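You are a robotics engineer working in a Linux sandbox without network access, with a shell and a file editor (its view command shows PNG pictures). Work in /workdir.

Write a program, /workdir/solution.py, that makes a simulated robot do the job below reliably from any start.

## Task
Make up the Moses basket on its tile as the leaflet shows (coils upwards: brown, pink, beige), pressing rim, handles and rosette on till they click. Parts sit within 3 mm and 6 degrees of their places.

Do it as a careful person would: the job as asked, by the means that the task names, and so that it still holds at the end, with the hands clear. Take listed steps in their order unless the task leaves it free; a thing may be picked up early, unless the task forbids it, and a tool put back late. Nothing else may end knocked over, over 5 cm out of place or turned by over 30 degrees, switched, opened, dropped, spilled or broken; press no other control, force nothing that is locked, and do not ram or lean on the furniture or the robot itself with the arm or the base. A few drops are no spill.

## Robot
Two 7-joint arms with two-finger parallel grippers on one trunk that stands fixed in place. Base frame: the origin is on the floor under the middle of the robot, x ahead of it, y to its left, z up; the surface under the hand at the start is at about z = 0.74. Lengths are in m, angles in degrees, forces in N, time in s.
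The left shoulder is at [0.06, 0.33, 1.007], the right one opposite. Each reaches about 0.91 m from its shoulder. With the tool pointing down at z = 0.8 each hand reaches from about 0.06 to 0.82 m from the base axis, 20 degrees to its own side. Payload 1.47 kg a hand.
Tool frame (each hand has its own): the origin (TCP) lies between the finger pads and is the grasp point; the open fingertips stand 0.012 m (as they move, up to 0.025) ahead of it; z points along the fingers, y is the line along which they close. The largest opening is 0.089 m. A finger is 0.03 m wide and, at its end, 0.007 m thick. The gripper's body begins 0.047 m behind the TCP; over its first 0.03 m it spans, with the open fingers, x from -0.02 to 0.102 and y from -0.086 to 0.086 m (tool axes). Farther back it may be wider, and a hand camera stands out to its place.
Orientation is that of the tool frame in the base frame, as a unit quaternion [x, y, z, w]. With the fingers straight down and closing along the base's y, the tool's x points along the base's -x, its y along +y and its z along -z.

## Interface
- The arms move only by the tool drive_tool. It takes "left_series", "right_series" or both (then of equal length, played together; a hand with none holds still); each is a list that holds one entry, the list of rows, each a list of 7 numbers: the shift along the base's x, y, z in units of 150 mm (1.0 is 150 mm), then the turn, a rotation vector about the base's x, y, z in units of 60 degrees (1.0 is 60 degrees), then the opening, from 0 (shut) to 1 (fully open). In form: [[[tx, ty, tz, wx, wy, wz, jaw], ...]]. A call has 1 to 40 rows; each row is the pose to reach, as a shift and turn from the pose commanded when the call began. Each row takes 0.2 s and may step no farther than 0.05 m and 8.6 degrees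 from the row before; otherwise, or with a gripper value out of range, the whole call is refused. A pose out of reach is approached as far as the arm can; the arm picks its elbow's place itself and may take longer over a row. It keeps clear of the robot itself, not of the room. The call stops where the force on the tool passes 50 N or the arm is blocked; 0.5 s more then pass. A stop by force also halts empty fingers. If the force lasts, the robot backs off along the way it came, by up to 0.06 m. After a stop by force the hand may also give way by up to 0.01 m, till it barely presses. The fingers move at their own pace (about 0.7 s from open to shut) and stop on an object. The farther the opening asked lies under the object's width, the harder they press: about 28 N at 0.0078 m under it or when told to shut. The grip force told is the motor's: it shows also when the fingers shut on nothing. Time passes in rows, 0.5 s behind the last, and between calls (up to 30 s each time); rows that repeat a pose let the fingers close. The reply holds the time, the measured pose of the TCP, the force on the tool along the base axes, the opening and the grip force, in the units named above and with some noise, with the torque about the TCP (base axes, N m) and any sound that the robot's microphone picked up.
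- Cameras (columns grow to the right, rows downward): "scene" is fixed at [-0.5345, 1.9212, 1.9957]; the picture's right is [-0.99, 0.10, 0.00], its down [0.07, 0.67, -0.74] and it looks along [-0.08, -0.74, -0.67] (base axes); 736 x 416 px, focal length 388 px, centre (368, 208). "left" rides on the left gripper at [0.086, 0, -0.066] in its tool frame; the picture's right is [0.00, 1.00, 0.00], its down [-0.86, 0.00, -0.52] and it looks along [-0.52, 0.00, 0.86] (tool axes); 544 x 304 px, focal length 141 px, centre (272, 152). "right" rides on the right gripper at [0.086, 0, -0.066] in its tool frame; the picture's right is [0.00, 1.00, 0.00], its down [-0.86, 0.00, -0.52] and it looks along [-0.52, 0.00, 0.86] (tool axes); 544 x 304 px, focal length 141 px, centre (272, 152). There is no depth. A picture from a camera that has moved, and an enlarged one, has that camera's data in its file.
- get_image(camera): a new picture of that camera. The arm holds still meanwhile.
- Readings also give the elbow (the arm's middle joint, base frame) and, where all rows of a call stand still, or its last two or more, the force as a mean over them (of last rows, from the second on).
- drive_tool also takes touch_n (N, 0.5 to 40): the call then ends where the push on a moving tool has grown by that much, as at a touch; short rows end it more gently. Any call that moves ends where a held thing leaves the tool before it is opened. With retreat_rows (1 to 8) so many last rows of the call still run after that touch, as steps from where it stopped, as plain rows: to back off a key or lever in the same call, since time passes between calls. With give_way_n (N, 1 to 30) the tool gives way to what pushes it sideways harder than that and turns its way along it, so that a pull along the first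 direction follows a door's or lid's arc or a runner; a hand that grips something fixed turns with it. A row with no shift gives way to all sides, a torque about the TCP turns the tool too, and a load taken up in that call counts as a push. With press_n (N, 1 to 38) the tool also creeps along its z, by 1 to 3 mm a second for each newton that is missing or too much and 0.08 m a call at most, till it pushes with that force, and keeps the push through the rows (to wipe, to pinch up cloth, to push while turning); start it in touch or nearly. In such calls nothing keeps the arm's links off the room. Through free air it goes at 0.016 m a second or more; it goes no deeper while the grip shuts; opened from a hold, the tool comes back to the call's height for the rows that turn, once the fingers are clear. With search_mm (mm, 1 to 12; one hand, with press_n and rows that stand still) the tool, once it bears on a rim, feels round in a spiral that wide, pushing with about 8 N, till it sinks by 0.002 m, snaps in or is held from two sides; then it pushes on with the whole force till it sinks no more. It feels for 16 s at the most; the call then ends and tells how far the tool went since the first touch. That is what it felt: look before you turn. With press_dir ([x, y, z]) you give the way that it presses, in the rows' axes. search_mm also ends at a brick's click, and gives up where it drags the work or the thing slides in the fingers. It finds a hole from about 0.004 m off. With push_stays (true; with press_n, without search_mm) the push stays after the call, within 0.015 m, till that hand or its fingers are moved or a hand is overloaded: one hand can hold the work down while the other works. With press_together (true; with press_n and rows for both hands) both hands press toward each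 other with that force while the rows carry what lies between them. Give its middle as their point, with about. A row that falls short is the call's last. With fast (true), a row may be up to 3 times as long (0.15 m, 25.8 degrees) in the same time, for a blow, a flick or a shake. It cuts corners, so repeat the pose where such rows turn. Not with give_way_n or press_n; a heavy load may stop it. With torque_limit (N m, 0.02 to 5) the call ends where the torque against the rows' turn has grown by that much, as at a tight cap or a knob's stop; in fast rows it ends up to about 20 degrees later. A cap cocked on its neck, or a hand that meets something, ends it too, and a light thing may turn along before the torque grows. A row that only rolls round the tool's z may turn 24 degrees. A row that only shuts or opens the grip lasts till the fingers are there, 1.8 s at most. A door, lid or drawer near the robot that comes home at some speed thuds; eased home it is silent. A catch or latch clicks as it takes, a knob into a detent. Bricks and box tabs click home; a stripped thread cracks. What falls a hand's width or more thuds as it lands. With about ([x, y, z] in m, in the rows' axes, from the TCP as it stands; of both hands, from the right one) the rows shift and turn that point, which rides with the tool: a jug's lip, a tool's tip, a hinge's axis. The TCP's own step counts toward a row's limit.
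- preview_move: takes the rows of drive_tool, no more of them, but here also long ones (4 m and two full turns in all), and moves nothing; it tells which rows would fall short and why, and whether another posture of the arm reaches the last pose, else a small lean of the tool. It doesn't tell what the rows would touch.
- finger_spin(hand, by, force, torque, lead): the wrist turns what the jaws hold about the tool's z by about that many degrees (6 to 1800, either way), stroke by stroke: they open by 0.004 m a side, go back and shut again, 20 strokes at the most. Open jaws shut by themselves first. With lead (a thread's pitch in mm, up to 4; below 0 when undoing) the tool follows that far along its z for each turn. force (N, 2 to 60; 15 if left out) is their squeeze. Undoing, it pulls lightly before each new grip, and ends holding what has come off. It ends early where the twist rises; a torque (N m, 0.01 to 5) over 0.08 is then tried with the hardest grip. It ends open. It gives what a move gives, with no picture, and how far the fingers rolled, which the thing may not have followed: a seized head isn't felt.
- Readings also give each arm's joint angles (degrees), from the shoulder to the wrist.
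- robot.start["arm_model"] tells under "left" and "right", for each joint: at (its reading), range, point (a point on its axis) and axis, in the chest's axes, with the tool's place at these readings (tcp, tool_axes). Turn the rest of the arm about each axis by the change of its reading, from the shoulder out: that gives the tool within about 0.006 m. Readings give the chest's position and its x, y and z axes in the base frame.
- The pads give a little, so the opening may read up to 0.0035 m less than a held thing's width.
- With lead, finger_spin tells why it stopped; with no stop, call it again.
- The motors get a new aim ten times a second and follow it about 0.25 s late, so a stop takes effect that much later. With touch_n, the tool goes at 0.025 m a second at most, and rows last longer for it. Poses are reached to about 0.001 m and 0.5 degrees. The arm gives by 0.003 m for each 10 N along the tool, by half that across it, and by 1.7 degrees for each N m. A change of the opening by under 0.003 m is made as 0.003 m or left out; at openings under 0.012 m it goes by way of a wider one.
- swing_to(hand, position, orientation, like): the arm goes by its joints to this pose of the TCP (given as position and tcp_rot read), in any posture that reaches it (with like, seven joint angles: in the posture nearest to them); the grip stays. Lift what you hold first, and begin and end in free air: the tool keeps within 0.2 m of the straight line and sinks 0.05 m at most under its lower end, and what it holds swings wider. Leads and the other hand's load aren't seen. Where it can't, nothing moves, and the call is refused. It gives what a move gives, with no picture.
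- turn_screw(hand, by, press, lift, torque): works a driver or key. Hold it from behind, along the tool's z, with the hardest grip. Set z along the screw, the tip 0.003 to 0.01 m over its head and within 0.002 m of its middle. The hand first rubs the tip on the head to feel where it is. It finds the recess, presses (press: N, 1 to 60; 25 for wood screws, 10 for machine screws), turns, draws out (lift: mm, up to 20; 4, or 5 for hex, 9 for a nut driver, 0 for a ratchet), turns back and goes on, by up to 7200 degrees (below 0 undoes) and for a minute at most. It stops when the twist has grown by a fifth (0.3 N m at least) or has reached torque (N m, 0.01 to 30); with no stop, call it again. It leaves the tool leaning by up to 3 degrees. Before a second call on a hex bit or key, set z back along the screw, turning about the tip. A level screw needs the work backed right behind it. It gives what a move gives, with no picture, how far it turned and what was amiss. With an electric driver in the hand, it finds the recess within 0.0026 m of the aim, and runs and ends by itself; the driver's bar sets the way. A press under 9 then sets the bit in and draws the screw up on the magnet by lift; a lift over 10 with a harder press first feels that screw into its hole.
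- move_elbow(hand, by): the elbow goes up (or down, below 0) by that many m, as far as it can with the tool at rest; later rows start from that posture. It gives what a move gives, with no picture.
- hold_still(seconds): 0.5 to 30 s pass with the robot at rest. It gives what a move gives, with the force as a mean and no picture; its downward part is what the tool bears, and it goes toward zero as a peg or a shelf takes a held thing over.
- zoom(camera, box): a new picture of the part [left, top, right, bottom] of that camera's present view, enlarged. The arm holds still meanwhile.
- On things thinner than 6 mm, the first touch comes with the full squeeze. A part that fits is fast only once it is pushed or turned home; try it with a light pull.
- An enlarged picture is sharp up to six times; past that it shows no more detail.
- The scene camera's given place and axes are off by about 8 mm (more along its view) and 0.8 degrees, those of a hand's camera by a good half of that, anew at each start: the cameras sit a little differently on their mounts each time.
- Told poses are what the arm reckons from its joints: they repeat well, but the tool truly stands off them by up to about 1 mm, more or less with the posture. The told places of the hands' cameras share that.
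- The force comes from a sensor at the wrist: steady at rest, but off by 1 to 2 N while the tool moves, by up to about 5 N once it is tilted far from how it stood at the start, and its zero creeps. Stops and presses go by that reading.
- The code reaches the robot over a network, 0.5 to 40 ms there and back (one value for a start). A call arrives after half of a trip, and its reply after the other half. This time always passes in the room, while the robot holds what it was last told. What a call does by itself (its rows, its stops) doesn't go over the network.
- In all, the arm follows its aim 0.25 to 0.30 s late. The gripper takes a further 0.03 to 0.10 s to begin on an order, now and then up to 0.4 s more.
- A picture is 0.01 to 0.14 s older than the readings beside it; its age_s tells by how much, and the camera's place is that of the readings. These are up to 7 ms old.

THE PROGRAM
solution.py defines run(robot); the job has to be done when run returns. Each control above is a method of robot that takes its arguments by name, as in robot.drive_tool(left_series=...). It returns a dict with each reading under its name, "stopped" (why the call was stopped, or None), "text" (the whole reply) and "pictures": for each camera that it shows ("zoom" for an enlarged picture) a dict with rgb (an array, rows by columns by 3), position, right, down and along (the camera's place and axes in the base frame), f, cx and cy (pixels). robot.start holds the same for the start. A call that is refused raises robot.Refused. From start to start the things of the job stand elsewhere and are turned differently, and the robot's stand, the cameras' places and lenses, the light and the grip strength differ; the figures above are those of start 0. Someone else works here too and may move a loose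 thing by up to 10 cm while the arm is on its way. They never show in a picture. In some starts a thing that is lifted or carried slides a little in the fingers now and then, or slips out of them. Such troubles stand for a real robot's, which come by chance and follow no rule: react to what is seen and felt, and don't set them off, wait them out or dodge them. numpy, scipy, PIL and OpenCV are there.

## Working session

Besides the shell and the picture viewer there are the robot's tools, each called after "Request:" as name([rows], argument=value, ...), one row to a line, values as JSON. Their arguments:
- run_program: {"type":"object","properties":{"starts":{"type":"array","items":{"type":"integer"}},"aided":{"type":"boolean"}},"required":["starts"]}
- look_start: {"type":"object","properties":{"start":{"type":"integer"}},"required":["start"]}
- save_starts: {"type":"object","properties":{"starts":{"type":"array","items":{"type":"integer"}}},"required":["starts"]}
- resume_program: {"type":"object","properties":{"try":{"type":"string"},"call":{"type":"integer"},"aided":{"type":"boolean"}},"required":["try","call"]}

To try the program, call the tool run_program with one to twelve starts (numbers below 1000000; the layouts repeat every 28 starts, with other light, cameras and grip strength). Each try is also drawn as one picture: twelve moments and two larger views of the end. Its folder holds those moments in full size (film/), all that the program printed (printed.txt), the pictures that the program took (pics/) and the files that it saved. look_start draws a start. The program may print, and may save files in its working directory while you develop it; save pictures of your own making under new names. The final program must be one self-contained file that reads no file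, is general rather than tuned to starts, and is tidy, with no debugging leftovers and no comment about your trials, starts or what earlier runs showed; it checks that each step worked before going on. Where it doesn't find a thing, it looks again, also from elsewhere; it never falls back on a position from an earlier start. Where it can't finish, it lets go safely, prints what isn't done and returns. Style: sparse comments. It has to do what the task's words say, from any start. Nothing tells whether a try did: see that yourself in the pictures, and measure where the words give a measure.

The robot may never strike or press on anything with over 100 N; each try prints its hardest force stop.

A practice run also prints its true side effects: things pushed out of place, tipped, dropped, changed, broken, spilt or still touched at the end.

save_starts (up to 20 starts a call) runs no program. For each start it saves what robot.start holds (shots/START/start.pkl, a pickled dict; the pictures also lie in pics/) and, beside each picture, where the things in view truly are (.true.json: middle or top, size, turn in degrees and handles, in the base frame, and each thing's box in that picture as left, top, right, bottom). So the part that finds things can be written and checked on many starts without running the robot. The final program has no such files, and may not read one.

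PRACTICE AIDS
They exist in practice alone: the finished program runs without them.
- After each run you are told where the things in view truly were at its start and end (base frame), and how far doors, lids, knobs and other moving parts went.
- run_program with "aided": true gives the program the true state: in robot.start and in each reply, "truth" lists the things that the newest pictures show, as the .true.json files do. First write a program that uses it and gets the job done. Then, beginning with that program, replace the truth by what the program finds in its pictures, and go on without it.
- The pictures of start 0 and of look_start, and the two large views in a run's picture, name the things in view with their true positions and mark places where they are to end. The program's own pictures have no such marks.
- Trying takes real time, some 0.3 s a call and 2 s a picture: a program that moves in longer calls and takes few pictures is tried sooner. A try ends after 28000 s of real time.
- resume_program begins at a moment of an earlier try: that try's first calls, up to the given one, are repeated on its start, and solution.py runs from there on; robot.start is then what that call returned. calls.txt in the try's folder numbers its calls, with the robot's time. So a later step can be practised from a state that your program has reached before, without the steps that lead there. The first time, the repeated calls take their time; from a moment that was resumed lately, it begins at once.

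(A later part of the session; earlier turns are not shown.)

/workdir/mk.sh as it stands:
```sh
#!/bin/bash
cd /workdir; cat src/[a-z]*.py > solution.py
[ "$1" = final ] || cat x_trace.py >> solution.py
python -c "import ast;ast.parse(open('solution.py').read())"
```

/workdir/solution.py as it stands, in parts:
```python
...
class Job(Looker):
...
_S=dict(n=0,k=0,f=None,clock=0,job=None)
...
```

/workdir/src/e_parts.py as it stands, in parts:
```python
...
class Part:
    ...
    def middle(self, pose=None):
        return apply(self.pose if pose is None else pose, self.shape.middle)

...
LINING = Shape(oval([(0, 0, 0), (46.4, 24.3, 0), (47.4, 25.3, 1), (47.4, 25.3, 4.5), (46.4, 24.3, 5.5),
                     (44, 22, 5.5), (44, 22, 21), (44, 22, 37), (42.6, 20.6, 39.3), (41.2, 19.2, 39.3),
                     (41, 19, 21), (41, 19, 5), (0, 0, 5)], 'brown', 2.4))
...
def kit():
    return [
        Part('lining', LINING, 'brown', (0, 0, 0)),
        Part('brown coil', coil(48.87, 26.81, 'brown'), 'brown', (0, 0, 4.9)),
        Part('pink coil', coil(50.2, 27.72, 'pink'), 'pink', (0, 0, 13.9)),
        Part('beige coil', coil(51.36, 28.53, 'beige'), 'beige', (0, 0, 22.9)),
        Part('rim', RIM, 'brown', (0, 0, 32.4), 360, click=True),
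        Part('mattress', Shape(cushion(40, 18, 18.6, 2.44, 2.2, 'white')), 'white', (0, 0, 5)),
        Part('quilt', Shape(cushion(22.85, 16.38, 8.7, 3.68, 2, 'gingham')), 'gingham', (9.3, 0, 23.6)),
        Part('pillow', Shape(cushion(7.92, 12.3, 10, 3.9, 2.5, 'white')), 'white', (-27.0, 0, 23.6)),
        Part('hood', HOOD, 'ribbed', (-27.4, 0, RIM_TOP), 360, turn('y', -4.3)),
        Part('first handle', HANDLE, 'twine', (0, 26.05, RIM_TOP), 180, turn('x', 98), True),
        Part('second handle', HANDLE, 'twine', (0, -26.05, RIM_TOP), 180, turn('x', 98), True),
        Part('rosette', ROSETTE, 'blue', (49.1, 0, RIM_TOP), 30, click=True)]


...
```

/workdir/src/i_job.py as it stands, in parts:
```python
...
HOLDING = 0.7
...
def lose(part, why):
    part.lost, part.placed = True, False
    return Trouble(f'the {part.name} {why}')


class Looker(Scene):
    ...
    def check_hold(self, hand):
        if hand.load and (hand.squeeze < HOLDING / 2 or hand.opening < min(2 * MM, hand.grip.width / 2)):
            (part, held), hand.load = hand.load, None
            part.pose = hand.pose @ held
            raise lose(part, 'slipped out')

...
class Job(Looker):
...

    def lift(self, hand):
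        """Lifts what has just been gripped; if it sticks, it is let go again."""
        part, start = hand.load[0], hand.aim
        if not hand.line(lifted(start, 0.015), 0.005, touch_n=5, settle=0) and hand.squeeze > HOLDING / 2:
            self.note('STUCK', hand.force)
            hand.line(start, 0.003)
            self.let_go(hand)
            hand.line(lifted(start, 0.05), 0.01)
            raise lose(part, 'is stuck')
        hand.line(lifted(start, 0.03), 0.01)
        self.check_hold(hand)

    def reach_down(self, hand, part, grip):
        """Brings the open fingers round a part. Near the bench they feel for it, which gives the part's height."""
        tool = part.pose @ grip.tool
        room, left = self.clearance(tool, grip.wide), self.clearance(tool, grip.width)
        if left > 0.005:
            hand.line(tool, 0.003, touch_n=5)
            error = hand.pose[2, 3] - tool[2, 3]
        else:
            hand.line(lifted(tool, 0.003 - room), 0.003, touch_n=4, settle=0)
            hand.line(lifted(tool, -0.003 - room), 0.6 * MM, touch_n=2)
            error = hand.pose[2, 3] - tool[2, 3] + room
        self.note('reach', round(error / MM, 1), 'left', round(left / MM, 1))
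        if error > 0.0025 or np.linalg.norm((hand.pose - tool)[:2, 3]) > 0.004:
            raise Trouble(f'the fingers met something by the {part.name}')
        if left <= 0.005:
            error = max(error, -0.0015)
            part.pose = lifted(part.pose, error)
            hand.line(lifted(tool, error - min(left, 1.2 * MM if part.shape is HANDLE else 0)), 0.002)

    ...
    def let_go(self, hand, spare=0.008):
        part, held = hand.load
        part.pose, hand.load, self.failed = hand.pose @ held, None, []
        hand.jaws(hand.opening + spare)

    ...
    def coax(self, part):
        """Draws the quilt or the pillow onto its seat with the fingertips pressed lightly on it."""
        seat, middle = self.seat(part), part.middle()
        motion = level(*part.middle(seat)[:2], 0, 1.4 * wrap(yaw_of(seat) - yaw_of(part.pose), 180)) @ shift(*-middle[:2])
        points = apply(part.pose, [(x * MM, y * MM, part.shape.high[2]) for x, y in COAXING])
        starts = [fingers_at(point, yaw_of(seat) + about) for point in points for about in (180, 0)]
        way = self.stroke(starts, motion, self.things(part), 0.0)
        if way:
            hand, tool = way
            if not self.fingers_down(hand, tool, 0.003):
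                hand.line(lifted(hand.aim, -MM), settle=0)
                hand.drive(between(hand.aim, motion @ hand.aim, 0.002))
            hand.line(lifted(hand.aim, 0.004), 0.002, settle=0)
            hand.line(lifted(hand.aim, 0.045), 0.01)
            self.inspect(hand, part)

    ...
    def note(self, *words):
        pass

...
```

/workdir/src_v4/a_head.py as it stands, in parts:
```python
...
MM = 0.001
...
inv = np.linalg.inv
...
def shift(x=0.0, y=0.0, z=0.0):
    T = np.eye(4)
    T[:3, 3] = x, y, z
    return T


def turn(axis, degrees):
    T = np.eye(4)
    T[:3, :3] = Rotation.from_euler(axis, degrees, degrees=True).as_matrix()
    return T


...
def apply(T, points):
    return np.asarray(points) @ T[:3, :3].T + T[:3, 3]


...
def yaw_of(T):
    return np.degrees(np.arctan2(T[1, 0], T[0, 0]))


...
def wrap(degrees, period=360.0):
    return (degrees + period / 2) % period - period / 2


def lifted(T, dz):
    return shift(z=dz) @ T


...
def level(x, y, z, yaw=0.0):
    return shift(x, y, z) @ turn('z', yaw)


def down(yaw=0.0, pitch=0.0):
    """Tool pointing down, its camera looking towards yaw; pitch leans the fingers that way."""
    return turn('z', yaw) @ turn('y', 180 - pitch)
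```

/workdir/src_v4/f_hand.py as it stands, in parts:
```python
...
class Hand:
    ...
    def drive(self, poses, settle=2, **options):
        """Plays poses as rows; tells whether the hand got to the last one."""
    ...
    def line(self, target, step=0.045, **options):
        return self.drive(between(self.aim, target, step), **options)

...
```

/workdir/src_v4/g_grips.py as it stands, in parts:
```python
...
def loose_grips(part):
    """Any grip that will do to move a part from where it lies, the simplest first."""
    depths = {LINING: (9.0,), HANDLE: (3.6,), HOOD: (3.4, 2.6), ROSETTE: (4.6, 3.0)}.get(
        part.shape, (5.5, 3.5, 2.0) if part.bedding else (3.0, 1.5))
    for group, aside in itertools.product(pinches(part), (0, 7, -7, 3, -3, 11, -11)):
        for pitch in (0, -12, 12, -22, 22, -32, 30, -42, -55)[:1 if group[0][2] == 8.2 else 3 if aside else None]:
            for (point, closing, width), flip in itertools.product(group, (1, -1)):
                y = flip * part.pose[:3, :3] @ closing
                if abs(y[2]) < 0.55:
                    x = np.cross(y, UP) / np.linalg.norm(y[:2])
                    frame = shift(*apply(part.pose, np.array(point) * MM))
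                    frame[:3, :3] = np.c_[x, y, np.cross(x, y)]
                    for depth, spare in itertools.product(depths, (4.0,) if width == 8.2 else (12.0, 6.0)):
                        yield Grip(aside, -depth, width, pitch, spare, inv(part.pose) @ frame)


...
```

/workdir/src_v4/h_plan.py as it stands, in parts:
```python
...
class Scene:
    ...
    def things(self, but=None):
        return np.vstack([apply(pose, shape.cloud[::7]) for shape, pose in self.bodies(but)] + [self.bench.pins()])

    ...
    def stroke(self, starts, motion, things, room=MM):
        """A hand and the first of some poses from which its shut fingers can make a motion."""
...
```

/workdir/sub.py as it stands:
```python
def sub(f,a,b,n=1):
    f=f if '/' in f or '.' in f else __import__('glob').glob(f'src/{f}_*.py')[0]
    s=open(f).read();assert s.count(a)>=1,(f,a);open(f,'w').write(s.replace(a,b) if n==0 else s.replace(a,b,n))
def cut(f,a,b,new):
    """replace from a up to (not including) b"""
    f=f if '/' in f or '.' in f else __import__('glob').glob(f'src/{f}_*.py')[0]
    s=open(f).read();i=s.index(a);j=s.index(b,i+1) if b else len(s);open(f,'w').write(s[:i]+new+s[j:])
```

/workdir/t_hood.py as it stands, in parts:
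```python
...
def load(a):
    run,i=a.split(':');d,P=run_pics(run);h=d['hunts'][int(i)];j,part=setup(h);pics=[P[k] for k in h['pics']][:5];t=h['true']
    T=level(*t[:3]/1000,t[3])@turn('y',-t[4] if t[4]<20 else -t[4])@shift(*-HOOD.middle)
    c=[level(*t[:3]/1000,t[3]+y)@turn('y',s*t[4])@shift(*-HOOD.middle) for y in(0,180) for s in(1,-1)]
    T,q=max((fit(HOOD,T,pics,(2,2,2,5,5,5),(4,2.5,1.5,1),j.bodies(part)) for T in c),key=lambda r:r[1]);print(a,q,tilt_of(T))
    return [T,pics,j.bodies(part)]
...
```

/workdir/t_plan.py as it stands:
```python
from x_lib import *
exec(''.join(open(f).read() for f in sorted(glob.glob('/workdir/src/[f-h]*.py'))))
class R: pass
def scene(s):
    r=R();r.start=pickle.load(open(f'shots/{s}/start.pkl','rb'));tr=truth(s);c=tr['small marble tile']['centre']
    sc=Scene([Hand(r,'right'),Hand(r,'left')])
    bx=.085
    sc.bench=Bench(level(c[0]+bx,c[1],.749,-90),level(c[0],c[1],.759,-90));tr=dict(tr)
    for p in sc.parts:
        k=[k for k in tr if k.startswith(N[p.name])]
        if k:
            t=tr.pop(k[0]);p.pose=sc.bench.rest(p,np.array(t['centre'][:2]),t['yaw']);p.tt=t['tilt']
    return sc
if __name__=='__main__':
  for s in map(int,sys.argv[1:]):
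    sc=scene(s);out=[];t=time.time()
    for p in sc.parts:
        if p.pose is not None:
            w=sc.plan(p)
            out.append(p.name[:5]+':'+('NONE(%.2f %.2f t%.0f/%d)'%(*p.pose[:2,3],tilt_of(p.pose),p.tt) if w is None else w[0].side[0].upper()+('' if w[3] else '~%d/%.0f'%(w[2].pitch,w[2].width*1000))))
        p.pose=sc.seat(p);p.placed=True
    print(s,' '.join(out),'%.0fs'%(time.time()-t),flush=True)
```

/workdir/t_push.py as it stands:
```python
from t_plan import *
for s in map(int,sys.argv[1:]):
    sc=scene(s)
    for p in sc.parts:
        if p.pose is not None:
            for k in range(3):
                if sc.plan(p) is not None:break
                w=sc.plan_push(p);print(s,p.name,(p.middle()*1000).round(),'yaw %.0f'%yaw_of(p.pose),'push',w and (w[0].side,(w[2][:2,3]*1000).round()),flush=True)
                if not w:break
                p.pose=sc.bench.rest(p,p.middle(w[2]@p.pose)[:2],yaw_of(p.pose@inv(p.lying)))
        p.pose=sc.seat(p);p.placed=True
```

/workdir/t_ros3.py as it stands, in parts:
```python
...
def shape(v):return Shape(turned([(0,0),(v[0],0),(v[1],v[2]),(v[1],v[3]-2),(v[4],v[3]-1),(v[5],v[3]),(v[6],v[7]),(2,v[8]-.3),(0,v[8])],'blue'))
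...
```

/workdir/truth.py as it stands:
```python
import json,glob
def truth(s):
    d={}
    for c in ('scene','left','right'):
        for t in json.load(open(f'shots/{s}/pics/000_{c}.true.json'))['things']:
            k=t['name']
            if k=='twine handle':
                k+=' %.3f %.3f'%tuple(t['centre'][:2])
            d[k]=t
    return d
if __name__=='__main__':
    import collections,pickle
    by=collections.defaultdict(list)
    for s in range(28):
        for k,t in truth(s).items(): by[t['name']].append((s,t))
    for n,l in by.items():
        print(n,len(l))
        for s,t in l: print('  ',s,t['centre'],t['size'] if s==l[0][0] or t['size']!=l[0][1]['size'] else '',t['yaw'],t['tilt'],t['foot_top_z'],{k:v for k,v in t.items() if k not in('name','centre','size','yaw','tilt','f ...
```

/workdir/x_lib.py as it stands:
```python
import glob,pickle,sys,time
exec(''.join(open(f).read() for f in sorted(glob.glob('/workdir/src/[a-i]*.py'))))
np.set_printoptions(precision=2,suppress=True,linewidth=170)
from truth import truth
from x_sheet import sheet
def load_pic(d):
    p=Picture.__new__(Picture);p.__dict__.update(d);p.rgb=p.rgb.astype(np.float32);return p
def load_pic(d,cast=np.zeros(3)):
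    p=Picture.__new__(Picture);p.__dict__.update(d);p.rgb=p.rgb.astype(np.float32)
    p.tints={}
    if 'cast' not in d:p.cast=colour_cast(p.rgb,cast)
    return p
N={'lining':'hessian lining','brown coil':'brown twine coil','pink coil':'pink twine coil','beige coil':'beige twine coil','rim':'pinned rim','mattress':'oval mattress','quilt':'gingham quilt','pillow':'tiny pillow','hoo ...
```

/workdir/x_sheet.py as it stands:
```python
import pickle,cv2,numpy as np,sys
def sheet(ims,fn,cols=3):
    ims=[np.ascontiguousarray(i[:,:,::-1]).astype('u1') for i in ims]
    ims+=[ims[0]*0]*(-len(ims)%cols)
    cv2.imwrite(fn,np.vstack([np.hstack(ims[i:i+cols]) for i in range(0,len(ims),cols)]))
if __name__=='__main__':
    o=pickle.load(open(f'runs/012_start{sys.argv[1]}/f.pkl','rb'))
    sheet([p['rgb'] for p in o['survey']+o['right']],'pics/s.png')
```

View /workdir/runs/031_start14/film.png

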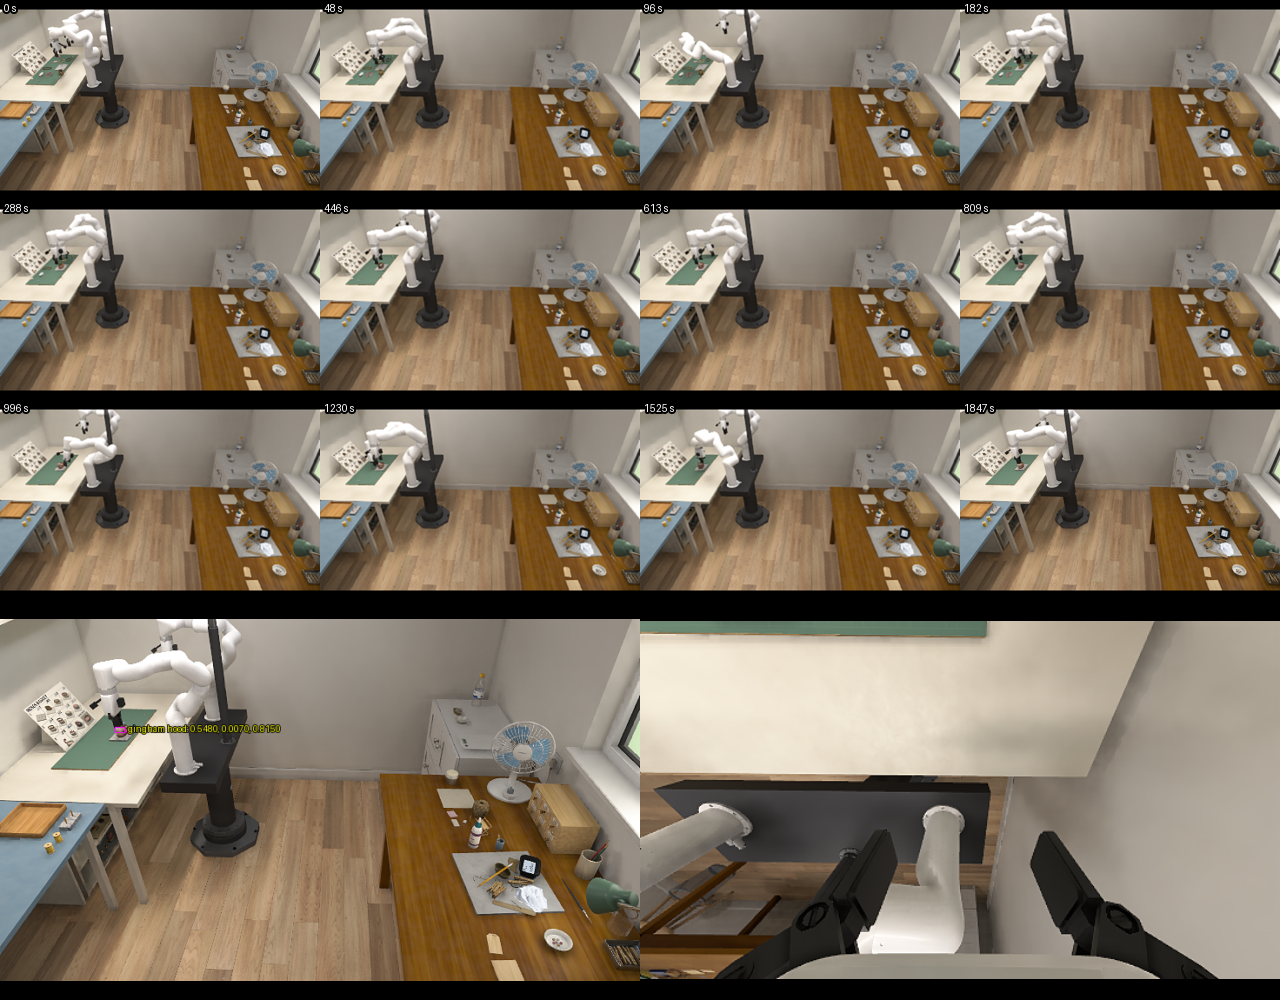

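```bash
cd /workdir && cat > t_off.py <<'E'
from x_lib import *
for f in sorted(glob.glob('runs/%s_start*/dbg.pkl'%sys.argv[1])):
    d=pickle.load(open(f,'rb'));names={}
    for r in d['fits'].values():
        for n in r['pics']:names[n]=r['name']
    last={};out={}
    for n in sorted(d['pics']):
        t=d['pics'][n]['truth']
        if not t:continue
        for x in t:last[x['name']]=x
        if 'small marble tile' in last and 'hessian lining' in last and names.get(n):
            a,b=last['small marble tile'],last['hessian lining'];T=level(*a['centre'][:2],0,a['yaw'])
            v=apply(inv(T),b['centre'])[:2]*1000;out[names[n]]='%d,%d,%d'%(*np.round(v),wrap(b['yaw']-a['yaw'],180))
    print(f.split('/')[1][9:].ljust(3),' '.join(v.rjust(8) for v in out.values()))
print('   ',' '.join(k[:8].rjust(8) for k in out))
E
python t_off.py 031
```

```text
0     -1,1,0   -1,1,0   -1,1,0   1,2,-5   0,1,-1   0,1,-1   0,1,-1   0,1,-1  -1,0,-2  -1,0,-2  -1,0,-1  -1,0,-1
11    -1,0,0   -1,0,1   -1,0,0   -1,0,0   -1,0,0   -1,0,0   -1,1,0    0,1,0   -1,1,0   -1,1,0   0,1,-1   0,0,-1
12     0,0,0    0,0,0    0,1,0    0,1,0   1,-1,0    1,0,0    1,0,0    1,0,0   0,0,-1   0,0,-1   1,0,-1    1,1,0
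14     0,0,0    0,1,0    0,0,1    0,1,1    1,1,0    1,1,0    1,1,0    1,1,0    0,0,0   1,0,-1    1,0,0    1,0,2
15     0,0,0    0,0,0    0,1,0    0,1,0    0,0,0    0,0,0    0,0,0    0,0,0    0,1,0    0,1,0    0,1,0    0,1,0
16     0,1,0    0,1,0    0,1,0    0,1,0    1,1,0    1,1,0    1,1,0    1,1,0   0,0,-1    1,1,0    0,0,0    1,0,0
17    -1,0,1   -1,0,1   -1,0,2   -1,0,1   -1,0,0   -1,0,0   -1,0,0   -1,0,0   -1,0,0   -1,1,1   -1,1,0   -1,0,2
18    0,-1,0   0,-1,0   0,-1,0   0,-1,0   0,-1,0   0,-1,0    0,0,0    0,0,0   0,-1,0   1,-1,0   1,-1,0   1,-1,0
2    -1,-1,0  -1,-1,0   -1,0,0   -1,0,0   -1,0,0   -1,0,0    0,0,1    0,0,1    0,0,1    0,0,1    0,0,1    0,0,0
4      0,0,0    0,1,0  -1,0,-2  -1,0,-2    0,1,0    0,1,0    0,1,0    0,1,0   0,0,-1    0,0,0    0,0,0    0,0,1
5     -1,0,1   -1,0,1   -1,0,1  -1,-1,0   0,0,-1   0,0,-1   0,0,-1   0,0,-1    0,0,1   -1,0,1  -1,-1,0  -1,0,-1
9      0,0,0    0,1,0    0,1,0    0,1,0    0,1,0    0,1,0    0,1,0    0,1,0    0,0,0    1,0,0    0,0,0    1,0,0
      lining brown co pink coi beige co      rim mattress    quilt   pillow     hood first ha second h  rosette
```

```bash
cd /workdir && python - <<'E'
from sub import *
sub('e',"(-27.0, 0, 23.6))","(-27.7, 0, 23.6))")
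sub('i','''        motion = level(*part.middle(seat)[:2], 0, 1.4 * wrap(yaw_of(seat) - yaw_of(part.pose), 180)) @ shift(*-middle[:2])
''','''        way = part.middle(seat) - middle
        goal = middle + way + MM * way / max(np.linalg.norm(way), 1.5 * MM)
        motion = level(*goal[:2], 0, 1.4 * wrap(yaw_of(seat) - yaw_of(part.pose), 180)) @ shift(*-middle[:2])
''')
sub('i','''        way = self.stroke(starts, motion, self.things(part), 0.0)
        if way:
            hand, tool = way
''','''        stroke = self.stroke(starts, motion, self.things(part), 0.0)
        if stroke:
            hand, tool = stroke
''')
sub('g',"[:1 if group[0][2] == 8.2 else 3 if aside else None]","[:1 if group[0][2] in (8.2, 28.2) else 3 if aside else None]")
E
(timeout 560 python t_push.py $(seq 0 13) > /tmp/p1.txt 2>&1 &  timeout 560 python t_push.py $(seq 14 27) > /tmp/p2.txt 2>&1; wait); cat /tmp/p1.txt /tmp/p2.txt
```

```text
9 first handle [457. -54. 743.] yaw 146 push ('right', array([-18., -30.]))
14 second handle [ 537. -346.  752.] yaw 108 push ('right', array([-25., -25.]))
23 first handle [457. 176. 743.] yaw -81 push ('left', array([-17.,  30.]))
25 second handle [ 455. -163.  743.] yaw -42 push ('right', array([-18., -30.]))
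```

```bash
cd /workdir && for r in 031_9 031_14; do echo $r; grep -h "push\|TROUBLE\|HUNT\| plan .*handle" runs/${r/_/_start}/log.txt | cut -c1-170; done; grep -c TROUBLE runs/031_*/log.txt | tr '\n' ' '
```

```text
031_9
   plan first handle (517.3 -253.2 755.0 y39.0 t98.0) ('right', 'pitch', 0.0, 'width 28.2', True)
   plan second handle (450.2 -64.9 746.0 y148.0 t98.0) ('right', 'pitch', 12, 'width 28.2', False)
   plan second handle (449.5 -65.6 746.0 y145.5 t98.0) ('right', 'pitch', 12, 'width 28.2', False)
  NOTE TROUBLE the fingers did not shut on the second handle
   plan second handle (449.8 -65.6 746.1 y145.3 t98.0) ('right', 'pitch', -12, 'width 28.2', False)
   plan second handle (451.2 -65.5 746.0 y147.6 t98.0) ('right', 'pitch', -12, 'width 28.2', False)
  NOTE TROUBLE the fingers did not shut on the second handle
   plan second handle (451.0 -65.3 746.0 y147.2 t98.0) None
  push second handle #515
  NOTE TROUBLE the second handle lay where it could not be gripped
  HUNT second handle (458.3 -75.7 746.9 y-16.9 t98.2) [462.34 -62.68 744.95] true [462. -62. 743. 163.  97.]
   plan second handle (458.3 -75.7 746.9 y-16.9 t98.2) None
  push second handle #542
  NOTE TROUBLE the second handle lay where it could not be gripped
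  HUNT second handle (455.6 -94.9 745.9 y-17.0 t97.7) [459.62 -81.83 744.04] true [459. -81. 743. 163.  97.]
   plan second handle (455.6 -94.9 745.9 y-17.0 t97.7) None
  push second handle #570
  NOTE TROUBLE the second handle lay where it could not be gripped
  HUNT second handle (459.3 -111.6 746.0 y-0.3 t98.3) [459.34 -97.94 744.  ] true [459. -97. 743. 180.  97.]
   plan second handle (459.3 -111.6 746.0 y-0.3 t98.3) None
  push second handle #597
  NOTE TROUBLE the second handle lay where it could not be gripped
  HUNT second handle (446.2 -87.6 746.3 y-43.7 t98.5) [455.62 -77.76 744.29] true [455. -77. 743. 136.  97.]
   plan second handle (446.2 -87.6 746.3 y-43.7 t98.5) ('left', 'pitch', 0.0, 'width 28.2', True)
031_14
   plan first handle (524.8 -350.4 754.8 y109.0 t98.0) ('right', 'pitch', 12, 'width 28.2', False)
   plan first handle (528.2 -253.2 754.8 y60.0 t98.0) ('right', 'pitch', 0.0, 'width 28.2', True)
  NOTE TROUBLE the first handle is not on its seat
  HUNT first handle False False true [576. -25. 813.  91.   0.]
  HUNT first handle (479.5 202.3 755.3 y-66.3 t121.5) [469.13 196.71 748.14] true [576. -25. 813.  91.   0.]
   plan first handle (479.5 202.3 755.3 y-66.3 t121.5) ('left', 'pitch', 0.0, 'width 28.2', True)
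  HUNT second handle (588.8 -21.2 765.1 y-125.2 t99.2) [599.92 -29.07 762.85] true [599. -29. 762.  55.  98.]
   plan second handle (588.8 -21.2 765.1 y-125.2 t99.2) None
  push second handle #679
  NOTE TROUBLE the second handle lay where it could not be gripped
  HUNT second handle (593.7 -9.4 764.5 y-134.6 t100.0) [603.32 -18.94 762.1 ] true [602. -19. 762.  46.  98.]
   plan second handle (593.7 -9.4 764.5 y-134.6 t100.0) None
  push second handle #702
  NOTE TROUBLE the second handle lay where it could not be gripped
  HUNT second handle (593.2 -23.3 765.1 y-140.4 t99.2) [601.91 -33.8  762.88] true [601. -34. 762.  40.  98.]
   plan second handle (593.2 -23.3 765.1 y-140.4 t99.2) None
  push second handle #728
  NOTE TROUBLE the second handle lay where it could not be gripped
  HUNT second handle (589.7 -38.4 765.0 y-135.5 t98.8) [599.22 -48.15 762.92] true [599. -48. 762.  45.  97.]
   plan second handle (589.7 -38.4 765.0 y-135.5 t98.8) None
  push second handle #755
  NOTE TROUBLE the second handle lay where it could not be gripped
  HUNT second handle (584.7 -70.3 765.3 y-109.5 t99.6) [597.48 -74.83 762.99] true [597. -75. 762.  71.  98.]
   plan second handle (584.7 -70.3 765.3 y-109.5 t99.6) ('right', 'pitch', 0, 'width 28.2', False)
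   plan second handle (653.2 -48.2 754.8 y-150.0 t98.0) ('right', 'pitch', 0.0, 'width 28.2', True)
  NOTE TROUBLE the rosette does not go on
runs/031_start0/log.txt:4 runs/031_start11/log.txt:1 runs/031_start12/log.txt:2 runs/031_start14/log.txt:6 runs/031_start15/log.txt:0 runs/031_start16/log.txt:1 runs/031_start17/log.txt:3 runs/031_start18/log.txt:6 runs/031_start2/log.txt:2 runs/031_start4/log.txt:2 runs/031_start5/log.txt:2 runs/031_start9/log.txt:6 
```

```bash
cd /workdir && ls runs | grep start7$; sed -n '/== step lining/,$p' runs/026_start7/log.txt | grep -v "fit[0-9]" | head -50 | cut -c1-190
```

```text
026_start7
== step lining #74
  take lining #74
   plan lining (534.5 271.0 749.6 y107.0 t0.0) ('left', 'pitch', 0.0, 'width 44.0', True)
   TRUE first handle [364. 119. 743.  25.  97.]
     #75 146.5s drive l 21  [531.8 220.  875.2] F [ 0.3 -0.1 -0.2] op 88.8/0.1  
     #76 148.7s drive l 8  [534.5 270.3 881.2] F [ 0.5 -0.4 -0.3] op 88.8/0.1  
     #78 150.7s drive l 4  [534.7 271.5 824.3] F [ 0.6 -0.1 -0.3] op 59.6/0.0  
     #80 151.9s drive l 1  [534.7 271.4 818.4] F [ 0.6 -0.3 -0.3] op 59.6/0.0  
     #81 154.9s drive l 12 {'touch_n': 5} [534.3 271.1 791. ] F [ 0.6 -0.1 -0.2] op 59.6/0.1  
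  NOTE reach -0.3 left 17.9
     #82 156.1s drive l 2  [534.4 271.1 791.1] F [ 0.6 -0.3 -0.1] op 45.6/0.1  
     #83 157.0s drive l 2  [535.  271.5 791.4] F [2.4 0.6 0.2] op 44.1/5.9  
   held off by [ 0.9   0.11 -1.22] [ 0.36  0.51 -0.26]
   TRUE brown twine coil [ 461. -228.  753.  179.   10.]
   TRUE pink twine coil [624. 194. 762. -90.   1.]
   TRUE beige twine coil [ 678. -204.  756.   71.    1.]
   TRUE oval mattress [719. 184. 767. 141.   1.]
   TRUE tiny pillow [ 663.  298.  764. -134.    1.]
   TRUE gingham quilt [ 757.  -63.  758. -156.    1.]
   TRUE pinned rim [700.  70. 763.  45.   1.]
   TRUE second handle [ 470. -311.  749. -178.   90.]
   TRUE small marble tile [549.  19. 762. -90.   1.]
   TRUE green project board [634.  20. 753. -90.   1.]
     #85 159.0s drive l 6  [533.4 271.  816.1] F [  1.   -1.5 -12.4] op 44.1/6.2  
  fit_on left #85
   TRUE brown twine coil [ 462. -229.  751.  178.    8.]
   TRUE pink twine coil [626. 191. 753. -90.   0.]
   TRUE beige twine coil [ 679. -207.  753.   70.    0.]
   TRUE oval mattress [721. 181. 758. 141.   0.]
   TRUE tiny pillow [ 665.  295.  754. -134.    0.]
   TRUE gingham quilt [ 758.  -66.  753. -156.    0.]
   TRUE gingham hood [ 577. -287.  765.  -25.    4.]
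   TRUE pinned rim [702.  68. 756.  45.   0.]
   TRUE small marble tile [551.  17. 756. -90.   0.]
   TRUE green project board [636.  17. 747. -90.   0.]
     #86 160.5s drive l 21  [536.1 242.6 821.4] F [ 0.4 -0.3 -0.2] op 41.6/0.0 STOP stopped in row 4 (left hand): the held thing left the tool; the commanded pose is now the measured one 
  NOTE TROUBLE the lining slipped out
== step lining #86
  hunt lining [535.63 244.55 800.6 ] #86
     #87 161.8s drive l 4  [536.2 242.3 870.1] F [ 0.4 -0.1 -0.3] op 41.6/0.0  
     #88 164.2s drive l 7  [536.7 266.2 887.2] F [ 0.6 -0.3 -0.3] op 88.8/0.0  
   TRUE ribbon rosette [731. 301. 755. -21.   0.]
     #90 168.7s drive l 19  [485.4 243.6 908.3] F [ 0.5 -0.4  0. ] op 88.8/0.0  
     #92 173.2s drive l 19  [536.2 221.6 888. ] F [ 0.4 -0.2 -0.2] op 88.8/0.1  
     #94 177.1s drive l 16  [569.5 244.1 881.6] F [ 0.4 -0.4 -0.2] op 88.8/0.2  
     #96 183.0s drive l 26  [527.8 240.8 889.8] F [ 0.5 -0.3 -0.3] op 88.8/0.1  
  HUNT lining False False true [535. 269. 770. -74.   0.]
  overview #97
     #98 187.5s drive l 4  [528.1 240.4 970.2] F [ 0.4 -0.3  0. ] op 88.8/0.1  
     #99 188.7s drive l 3  [528.  240.4 970.1] F [ 0.6 -0.2 -0.1] op 88.8/0.0  
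```

```bash
cd /workdir && python - <<'E'
from sub import *
cut('i','    def lift(self, hand):','    def reach_down','''    def lift(self, hand):
        """Lifts what has just been gripped. If it sticks it is rocked loose, or else let go again."""
        part, start = hand.load[0], hand.aim
        for lean in (12, -12, 0):
            if hand.line(lifted(hand.aim, 0.015), 0.005, touch_n=5, settle=0) or hand.squeeze < HOLDING / 2:
                hand.line(lifted(start, 0.03), 0.01)
                return self.check_hold(hand)
            self.note('STUCK', hand.force)
            hand.line(start, 0.003)
            edge = apply(inv(start) @ part.pose, part.shape.points)
            edge = shift(*edge[np.argmax(edge[:, 2] + 0.2 * np.sign(lean) * edge[:, 1])] * (0, 1, 1))
            for share in (0.25, 0.5, 0.75, 1.0):
                hand.line(start @ edge @ turn('x', -share * lean) @ inv(edge), 0.003)
        self.let_go(hand)
        hand.line(lifted(start, 0.05), 0.01)
        raise lose(part, 'is stuck')

''')
E
python - <<'E'
import os;os.chdir('/workdir')
from x_lib import *
start=shift(0.5,0,0.79)@down(0);pose=shift(.5,0,.749)
for lean in(12,-12):
    edge = apply(inv(start) @ pose, LINING.points)
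    edge = shift(*edge[np.argmax(edge[:, 2] + 0.2 * np.sign(lean) * edge[:, 1])] * (0, 1, 1))
    T=start @ edge @ turn('x', -lean) @ inv(edge)
    P=T@inv(start)@pose;print(edge[:3,3],P[:3,3],apply(P,LINING.points)[:,2].min())
E
```

```text
[-0.    0.02  0.04] [0.5  0.   0.74] 0.7388954918262569
[ 0.   -0.02  0.04] [ 0.5  -0.    0.74] 0.7388954918262569
```

```bash
cd /workdir && python - <<'E'
from sub import *
sub('i',"turn('x', -share * lean)","turn('x', share * lean)")
E
./mk.sh && cat >> solution.py <<'E'
_u=Job.unfinished
Job.unfinished=lambda s:[p for p in _u(s) if s.parts.index(p)<1]
Job.audit=lambda s:None
_st=Job.step
def _st2(s):
    _S['steps']=_S.get('steps',0)+1
    if _S['steps']>3:raise SystemError('enough')
    _st(s)
Job.step=_st2
E
```

```text
(no output)
```

Request:
run_program(starts=[7], aided=true)

```text
start 7: the program ran to its end; ended at 300 s after 179 calls; force stops 0; side effects: none; picture: runs/032_start7/film.png
truly, at the start (base frame, m): hessian lining middle [0.534, 0.272, 0.769], turned -74.0 degrees; brown twine coil middle [0.462, -0.227, 0.751], turned 180.0 degrees; pink twine coil middle [0.625, 0.195, 0.753], turned -90.0 degrees; beige twine coil middle [0.678, -0.204, 0.753], turned 70.0 degrees; oval mattress middle [0.72, 0.185, 0.758], turned 141.0 degrees; tiny pillow middle [0.664, 0.299, 0.754], turned -134.0 degrees; gingham quilt middle [0.757, -0.063, 0.753], turned -156.0 degrees; gingham hood middle [0.576, -0.284, 0.765], turned -25.0 degrees; pinned rim middle [0.701, 0.071, 0.756], turned 45.0 degrees; twine handle middle [0.364, 0.119, 0.743], turned 25.0 degrees; twine handle middle [0.47, -0.31, 0.749], turned 177.0 degrees; small marble tile middle [0.55, 0.02, 0.756], turned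 -90.0 degrees; green project board middle [0.635, 0.02, 0.747], turned -90.0 degrees
truly, at the end (base frame, m): hessian lining middle [0.548, 0.02, 0.778], turned -90.0 degrees; brown twine coil middle [0.461, -0.228, 0.751], turned 180.0 degrees; pink twine coil middle [0.622, 0.195, 0.753], turned -90.0 degrees; beige twine coil middle [0.677, -0.204, 0.753], turned 71.0 degrees; oval mattress middle [0.717, 0.185, 0.758], turned 141.0 degrees; gingham hood middle [0.576, -0.285, 0.765], turned -25.0 degrees; pinned rim middle [0.699, 0.071, 0.756], turned 45.0 degrees; twine handle middle [0.364, 0.119, 0.743], turned 25.0 degrees; twine handle middle [0.47, -0.311, 0.749], turned 179.0 degrees
```

```bash
cd /workdir && sed -n '/== step lining/,$p' runs/032_start7/log.txt | grep -v "fit[0-9]" | head -90 | cut -c1-170
```

```text
== step lining #74
  take lining #74
   plan lining (534.4 271.2 749.3 y107.0 t0.0) ('left', 'pitch', 0.0, 'width 44.0', True)
     #75 136.6s drive l 21  [531.7 220.1 874.8] F [ 0.3 -0.4  0. ] op 88.8/0.0  
     #76 138.8s drive l 8  [534.7 270.3 880.5] F [ 0.4 -0.1  0. ] op 88.8/0.1  
     #78 140.5s drive l 4  [534.9 271.2 824.3] F [ 0.2 -0.2 -0.1] op 59.6/0.1  
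     #80 141.8s drive l 1  [534.7 271.  818. ] F [ 0.7  0.  -0.3] op 59.6/0.1  
     #81 144.8s drive l 12 {'touch_n': 5} [535.  271.2 791.1] F [ 0.4 -0.2  0.1] op 59.6/0.0  
  NOTE reach -0.1 left 17.9
     #82 145.9s drive l 2  [535.  271.2 791.2] F [0.4 0.  0.1] op 45.6/0.1  
     #83 146.9s drive l 2  [535.3 271.3 791.2] F [ 1.3 -0.1 -0.1] op 44.1/5.1  
   held off by [ 0.18  0.02 -0.15] [ 0.34  0.16 -0.17]
     #85 148.2s drive l 4 {'touch_n': 5} [534.2 271.4 792. ] F [-1.3 -0.9 -0.4] op 44.1/5.0 STOP stopped in row 3 (left hand): the force on the tool changed by as much as
  NOTE STUCK [-1.3 -0.9 -0.4]
     #86 149.4s drive l 3  [534.5 271.  791.8] F [-2.3 -0.7  0. ] op 44.1/6.1  
     #87 150.5s drive l 3  [536.  272.  792.3] F [-3.3 -0.7 -0.4] op 44.1/5.3  
     #88 151.7s drive l 3  [537.2 272.8 792.2] F [-2.8 -0.9 -0.1] op 44.3/6.7  
     #89 153.4s drive l 3  [539.4 273.8 792.4] F [-3.3  0.3 -1.6] op 44.7/7.7  
     #90 154.6s drive l 3  [541.4 274.4 793.4] F [-3.6 -0.2 -0.7] op 45.1/8.7  
     #91 155.6s drive l 4 {'touch_n': 5} [541.7 274.3 793.4] F [-3.7 -0.3 -0.1] op 45.1/8.5 STOP stopped in row 2 (left hand): the force on the tool changed by as much as
  NOTE STUCK [-3.7 -0.3 -0.1]
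     #92 157.1s drive l 5  [536.7 270.4 793.4] F [-4.7 -0.2  5.2] op 44.1/6.4  
     #93 158.3s drive l 3  [535.  270.  793.6] F [-2.8 -1.1  1.8] op 44.1/6.3  
     #94 159.5s drive l 3  [532.4 269.5 794. ] F [ 0.7 -1.4  0.8] op 44.1/6.1  
     #95 160.7s drive l 3  [530.5 269.8 794.6] F [ 0.7 -0.9  0.4] op 44.3/6.7  
     #96 161.8s drive l 3  [528.6 270.  795. ] F [ 2.5  1.8 -1. ] op 44.3/7.5  
     #97 162.9s drive l 4 {'touch_n': 5} [527.7 268.9 794.7] F [ 1.5 -0.1 -3.5] op 44.3/7.6 STOP stopped in row 3 (left hand): the force on the tool changed by as much as
  NOTE STUCK [ 1.5 -0.1 -3.5]
     #98 164.4s drive l 5  [534.1 269.7 792.9] F [-2.9 -1.8  2. ] op 44.1/5.9  
     #99 165.6s drive l 3  [534.2 269.8 792.9] F [-2.7 -1.8  2. ] op 44.1/6.3  
     #100 166.8s drive l 3  [534.2 269.8 792.9] F [-2.7 -1.8  2. ] op 44.1/5.7  
     #101 167.9s drive l 3  [534.3 269.8 792.9] F [-2.5 -1.8  1.8] op 44.1/6.3  
     #102 169.1s drive l 3  [534.3 269.8 792.8] F [-2.5 -1.7  1.9] op 44.1/6.2  
     #103 170.3s drive l 2  [534.6 270.8 791.8] F [ 0.3 -0.3 -0.2] op 51.7/0.0  
     #104 172.5s drive l 8  [535.  270.7 842.5] F [ 0.5 -0.1 -0.4] op 51.7/0.1  
  NOTE TROUBLE the lining is stuck
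== step lining #104
  hunt lining [534.   270.76 770.74] #104
     #105 173.8s drive l 4  [535.2 271.3 871.1] F [ 0.4 -0.2 -0.2] op 51.7/0.0  
     #106 176.4s drive l 8  [535.  292.1 884.3] F [ 0.3 -0.4 -0.3] op 88.8/0.1  
     #108 180.9s drive l 19  [483.9 270.  905.2] F [ 0.4 -0.1 -0.2] op 88.8/0.0  
     #110 185.3s drive l 19  [535.  247.  884.5] F [ 0.5 -0.5 -0.1] op 88.8/0.0  
     #112 189.2s drive l 16  [568.4 270.1 878.3] F [ 0.2 -0.5 -0.3] op 88.8/0.0  
     #114 195.0s drive l 26  [526.1 266.8 886.6] F [ 0.2 -0.4 -0.1] op 88.8/0.1  
  HUNT lining (533.9 271.7 748.6 y-73.2 t2.9) [533.59 270.76 768.26] true [534. 271. 770. -74.   2.]
  take lining #115
   plan lining (533.9 271.7 748.6 y-73.2 t2.9) ('left', 'pitch', 0.0, 'width 44.0', True)
     #116 202.7s drive l 16  [533.5 268.4 880.8] F [ 0.5 -0.2  0. ] op 88.8/0.1  
     #118 204.5s drive l 4  [533.7 269.3 825.4] F [ 0.3 -0.3 -0.1] op 59.6/0.0  
     #120 205.5s drive l 1  [534.1 269.1 819.1] F [ 0.3 -0.7  0. ] op 59.6/0.1  
     #121 208.5s drive l 12 {'touch_n': 5} [534.2 269.4 791.9] F [ 0.4 -0.2  0. ] op 59.6/0.1  
  NOTE reach 0.7 left 18.0
     #122 209.7s drive l 2  [534.2 269.4 791.9] F [ 0.8 -0.5  0.2] op 45.6/0.4  
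     #123 210.7s drive l 2  [534.7 269.4 792. ] F [2.4 0.5 0.2] op 44.1/5.3  
   held off by [-0.48 -0.31 -0.55] [ 0.5  -1.74  0.56]
   TRUE tiny pillow [ 661.  299.  754. -134.    0.]
     #125 211.9s drive l 4 {'touch_n': 5} [533.5 270.2 793.4] F [-1.  -0.1  0.6] op 44.1/5.7 STOP stopped in row 3 (left hand): the force on the tool changed by as much a
  NOTE STUCK [-1.  -0.1  0.6]
     #126 213.1s drive l 3  [533.2 268.8 792.3] F [-2.4  0.3  2.8] op 44.1/5.9  
     #127 214.2s drive l 3  [531.4 268.3 792.8] F [-2.8 -0.5  2.1] op 44.1/5.4  
     #128 215.4s drive l 3  [529.9 268.2 793.3] F [ 0.3  0.  -2.5] op 44.1/5.6  
     #129 216.6s drive l 3  [528.  268.2 793.8] F [-0.2  2.4 -1.3] op 44.1/5.8  
     #130 218.3s drive l 3  [526.5 267.6 794.5] F [ 1.2  1.8 -1.8] op 44.3/7.4  
     #131 219.4s drive l 4 {'touch_n': 5} [525.7 267.4 795.1] F [ 1.7  0.1 -2.7] op 44.3/6.7 STOP stopped in row 3 (left hand): the force on the tool changed by as much a
  NOTE STUCK [ 1.7  0.1 -2.7]
     #132 221.2s drive l 6  [533.2 268.1 793. ] F [-3.1  0.3  2.8] op 44.1/5.7  
     #133 222.3s drive l 3  [535.1 268.7 793.2] F [-2.5  0.5  0.5] op 44.1/6.0  
     #134 223.5s drive l 3  [537.6 270.  793.9] F [-2.2  0.4 -0.9] op 44.1/6.0  
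     #135 224.7s drive l 3  [539.2 271.6 795. ] F [-3.9  0.9  1. ] op 44.1/6.3  
     #136 225.8s drive l 3  [540.4 272.2 794.9] F [-3.6  1.2 -2.5] op 44.3/6.1  
     #137 226.9s drive l 4 {'touch_n': 5} [541.5 272.1 795.5] F [ 0.6 -0.5  0. ] op 42.0/2.1 STOP stopped in row 2 (left hand): the force on the tool changed by as much a
  NOTE STUCK [ 0.6 -0.5  0. ]
     #138 228.7s drive l 6  [535.7 268.9 792.8] F [ 0.5 -1.1  4.2] op 42.4/2.7  
     #139 229.8s drive l 3  [535.6 269.  792.6] F [ 0.2 -1.   4.1] op 42.4/2.4  
     #140 231.2s drive l 3  [535.4 269.2 792.3] F [ 0.2 -0.7  3.7] op 42.4/2.4  
     #141 232.3s drive l 3  [535.6 269.5 791.9] F [ 0.  -0.7  3.9] op 42.4/2.0  
     #142 233.5s drive l 3  [535.5 269.5 791.8] F [ 0.3 -0.5  3.4] op 42.4/2.0  
     #143 234.7s drive l 2  [535.6 269.6 790.6] F [ 0.4 -0.3  0.2] op 50.4/0.1  
     #144 236.8s drive l 8  [535.2 269.1 841. ] F [ 0.9 -0.2  0.1] op 50.4/0.1  
  NOTE TROUBLE the lining is stuck
== step lining #144
  hunt lining [535.31 271.44 770.15] #144
     #145 238.2s drive l 4  [535.  269.2 870.5] F [ 0.8 -0.4  0.2] op 50.4/0.1  
     #146 244.4s drive l 26  [536.9 292.3 883.2] F [ 0.6 -0.4  0.5] op 88.8/0.1  
   TRUE ribbon rosette [727. 305. 755. -21.   0.]
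     #148 248.9s drive l 19  [486.2 270.3 903.6] F [ 0.6 -0.3  0.2] op 88.8/0.0  
     #150 253.3s drive l 19  [536.8 247.8 882.9] F [ 0.2 -0.1  0.4] op 88.8/0.0  
     #152 257.2s drive l 16  [570.6 270.4 877.1] F [ 0.5 -0.5  0.1] op 88.8/0.1  
     #154 263.1s drive l 26  [528.9 267.2 884.5] F [ 0.4 -0.3  0.2] op 88.8/0.1  
  HUNT lining (533.7 273.0 749.9 y-73.8 t3.6) [534.12 271.83 769.48] true [534. 272. 772. -74.   4.]
```

```bash
cd /workdir && sed -n '/HUNT lining (533.7/,$p' runs/032_start7/log.txt | grep -v "fit[0-9]" | head -50 | cut -c1-170
```

```text
  HUNT lining (533.7 273.0 749.9 y-73.8 t3.6) [534.12 271.83 769.48] true [534. 272. 772. -74.   4.]
  take lining #155
   plan lining (533.7 273.0 749.9 y-73.8 t3.6) ('left', 'pitch', 0.0, 'width 44.0', True)
     #156 270.6s drive l 15  [535.6 269.2 881.1] F [ 0.5 -0.4  0.2] op 88.8/0.1  
     #158 272.3s drive l 4  [535.6 271.2 824. ] F [ 0.4 -0.4  0.1] op 60.1/0.1  
     #160 273.5s drive l 1  [536.9 269.1 820.8] F [ 0.7 -0.4  0.2] op 60.1/0.1  
     #161 276.5s drive l 12 {'touch_n': 5} [536.1 269.7 793.6] F [ 0.7 -0.3  0.4] op 60.1/0.0  
  NOTE reach -0.2 left 19.6
     #162 277.6s drive l 2  [536.1 269.6 793.6] F [ 0.6 -0.2  0.3] op 46.0/0.0  
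     #163 278.6s drive l 2  [536.2 269.6 793.9] F [ 0.8 -0.3  0.9] op 42.4/1.4  
   held off by [-0.48 -0.6  -0.01] [-0.62 -1.89  0.67]
     #165 280.1s drive l 4 {'touch_n': 5} [536.4 269.6 808.9] F [ 0.6 -0.4  0. ] op 42.8/2.1  
     #166 281.5s drive l 4  [536.6 269.5 823.2] F [ 0.9 -0.3  0.3] op 42.8/1.6  
  fit_on left #166
     #167 284.5s drive l 12  [550.3  17.4 819.8] F [ 0.6 -0.4  0.2] op 42.8/1.8  
     #168 285.9s drive l 4  [550.4  17.4 813.2] F [ 0.5 -0.5  0.3] op 42.8/1.2  
   held off by [-0.25 -0.65  0.01] [-0.62 -1.97  0.41]
     #171 287.5s drive l 4  [548.2  17.5 810.9] F [ 0.4 -0.4  0.1] op 42.8/1.9  
     #172 288.9s drive l 4  [548.6  18.5 807.6] F [ 0.6 -0.4 -0.1] op 42.8/1.3  
     #173 291.6s drive l 12 {'touch_n': 2.0} [548.5  18.5 800.6] F [ 0.8 -0.4  0.6] op 42.8/2.2 STOP stopped in row 11 (left hand): the force on the tool changed by as mu
  NOTE short -0.6 of 5.0 off [-0.13  0.95] | true [-1.   0.  -0.6] y0 t0
     #174 292.8s drive l 2  [548.5  18.5 800.5] F [ 0.7 -0.3  0.2] op 50.4/0.0  
     #175 295.0s drive l 8  [548.8  18.3 845.6] F [ 0.6 -0.3  0.2] op 50.4/0.1  
     #176 296.4s drive l 2  [548.8  18.4 845.5] F [ 0.6 -0.2  0.4] op 88.4/0.1  
  NOTE seated lining [ 1.11 -0.06 -0.  ] [-0.01 -0.   -0.36] 0.8539325842696629 0.9735849056603774 | true [-1.   0.  -0.6] y0 t0
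     #178 298.1s drive l 5  [548.6  18.2 971.1] F [ 0.5 -0.3  0.3] op 88.4/0.1  
VERDICT tile [548.  19. 756. -90.   0.] | lining -1,0,-1 y0 t0; brown  247,-87,-17 y-90 t8; pink c -176,74,-24 y0 t0; beige  223,129,-33 y-19 t0; rim -52,151,-42 y135 t0;
END cpu 34 clock 300.1 calls 179
```

```bash
cd /workdir && python - <<'E'
from sub import *
cut('i','    def lift(self, hand):','    def reach_down','''    def lift(self, hand):
        """Lifts what has just been gripped. If it sticks it is rocked loose on its edges, or else let go again."""
        (part, held), start = hand.load, hand.aim
        points = apply(held, part.shape.points)
        for side in (1, -1) * 3:
            if hand.line(lifted(start, 0.015), 0.005, touch_n=5, settle=0) or hand.squeeze < HOLDING / 2:
                hand.line(lifted(start, 0.03), 0.01)
                return self.check_hold(hand)
            self.note('STUCK', hand.force)
            edge = shift(*points[np.argmax(points[:, 2] + 0.2 * side * points[:, 1])] * (0, 1, 1))
            hand.drive([start @ edge @ turn('x', side * lean) @ inv(edge) for lean in (0, 2, 4, 6, 8, 10, 12, 12, 12)])
            start = lifted(start, MM)
            hand.line(start)
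        self.let_go(hand)
        hand.line(lifted(start, 0.05), 0.01)
        raise lose(part, 'is stuck')

''')
E
grep -h "TROUBLE.*slipped" runs/02[5-9]_*/log.txt runs/03*_*/log.txt | sed 's/.*TROUBLE//' | sort | uniq -c; for f in runs/02[6-9]_*/log.txt runs/031_*/log.txt; do s=$(grep "TROUBLE.*slipped" $f | sed 's/.*TROUBLE the //; s/ slipped out//' | tr '\n' ','); [ -n "$s" ] && echo "${f:5:12} $s"; done; grep -h "TROUBLE" runs/031_*/log.txt | sed 's/.*TROUBLE//' | sort | uniq -c
```

```text
      1  the beige coil slipped out
      3  the brown coil slipped out
      6  the first handle slipped out
      2  the hood slipped out
      5  the lining slipped out
      1  the mattress slipped out
      2  the pink coil slipped out
      2  the quilt slipped out
      1  the rim slipped out
      5  the second handle slipped out
026_start12/ pink coil,
026_start14/ first handle,first handle,first handle,first handle,
026_start3/l brown coil,rim,mattress,
026_start7/l lining,lining,lining,lining,
026_start9/l second handle,second handle,second handle,second handle,
029_start0/l brown coil,brown coil,hood,hood,
029_start10/ quilt,
029_start12/ beige coil,quilt,
029_start25/ second handle,
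031_start0/l lining,first handle,
031_start17/ pink coil,
031_start18/ first handle,
      1  the basket has moved
      2  the beige coil has moved
      1  the beige coil is not on its seat
      2  the fingers did not shut on the second handle
      1  the first handle is not on its seat
      5  the first handle lay where it could not be gripped
      2  the first handle slipped out
      1  the hood has moved
      1  the lining slipped out
      2  the pillow is not on its seat
      3  the pink coil is not on its seat
      1  the pink coil slipped out
      1  the rim is not on its seat
      1  the rim is stuck
      3  the rosette does not go on
      8  the second handle lay where it could not be gripped
```

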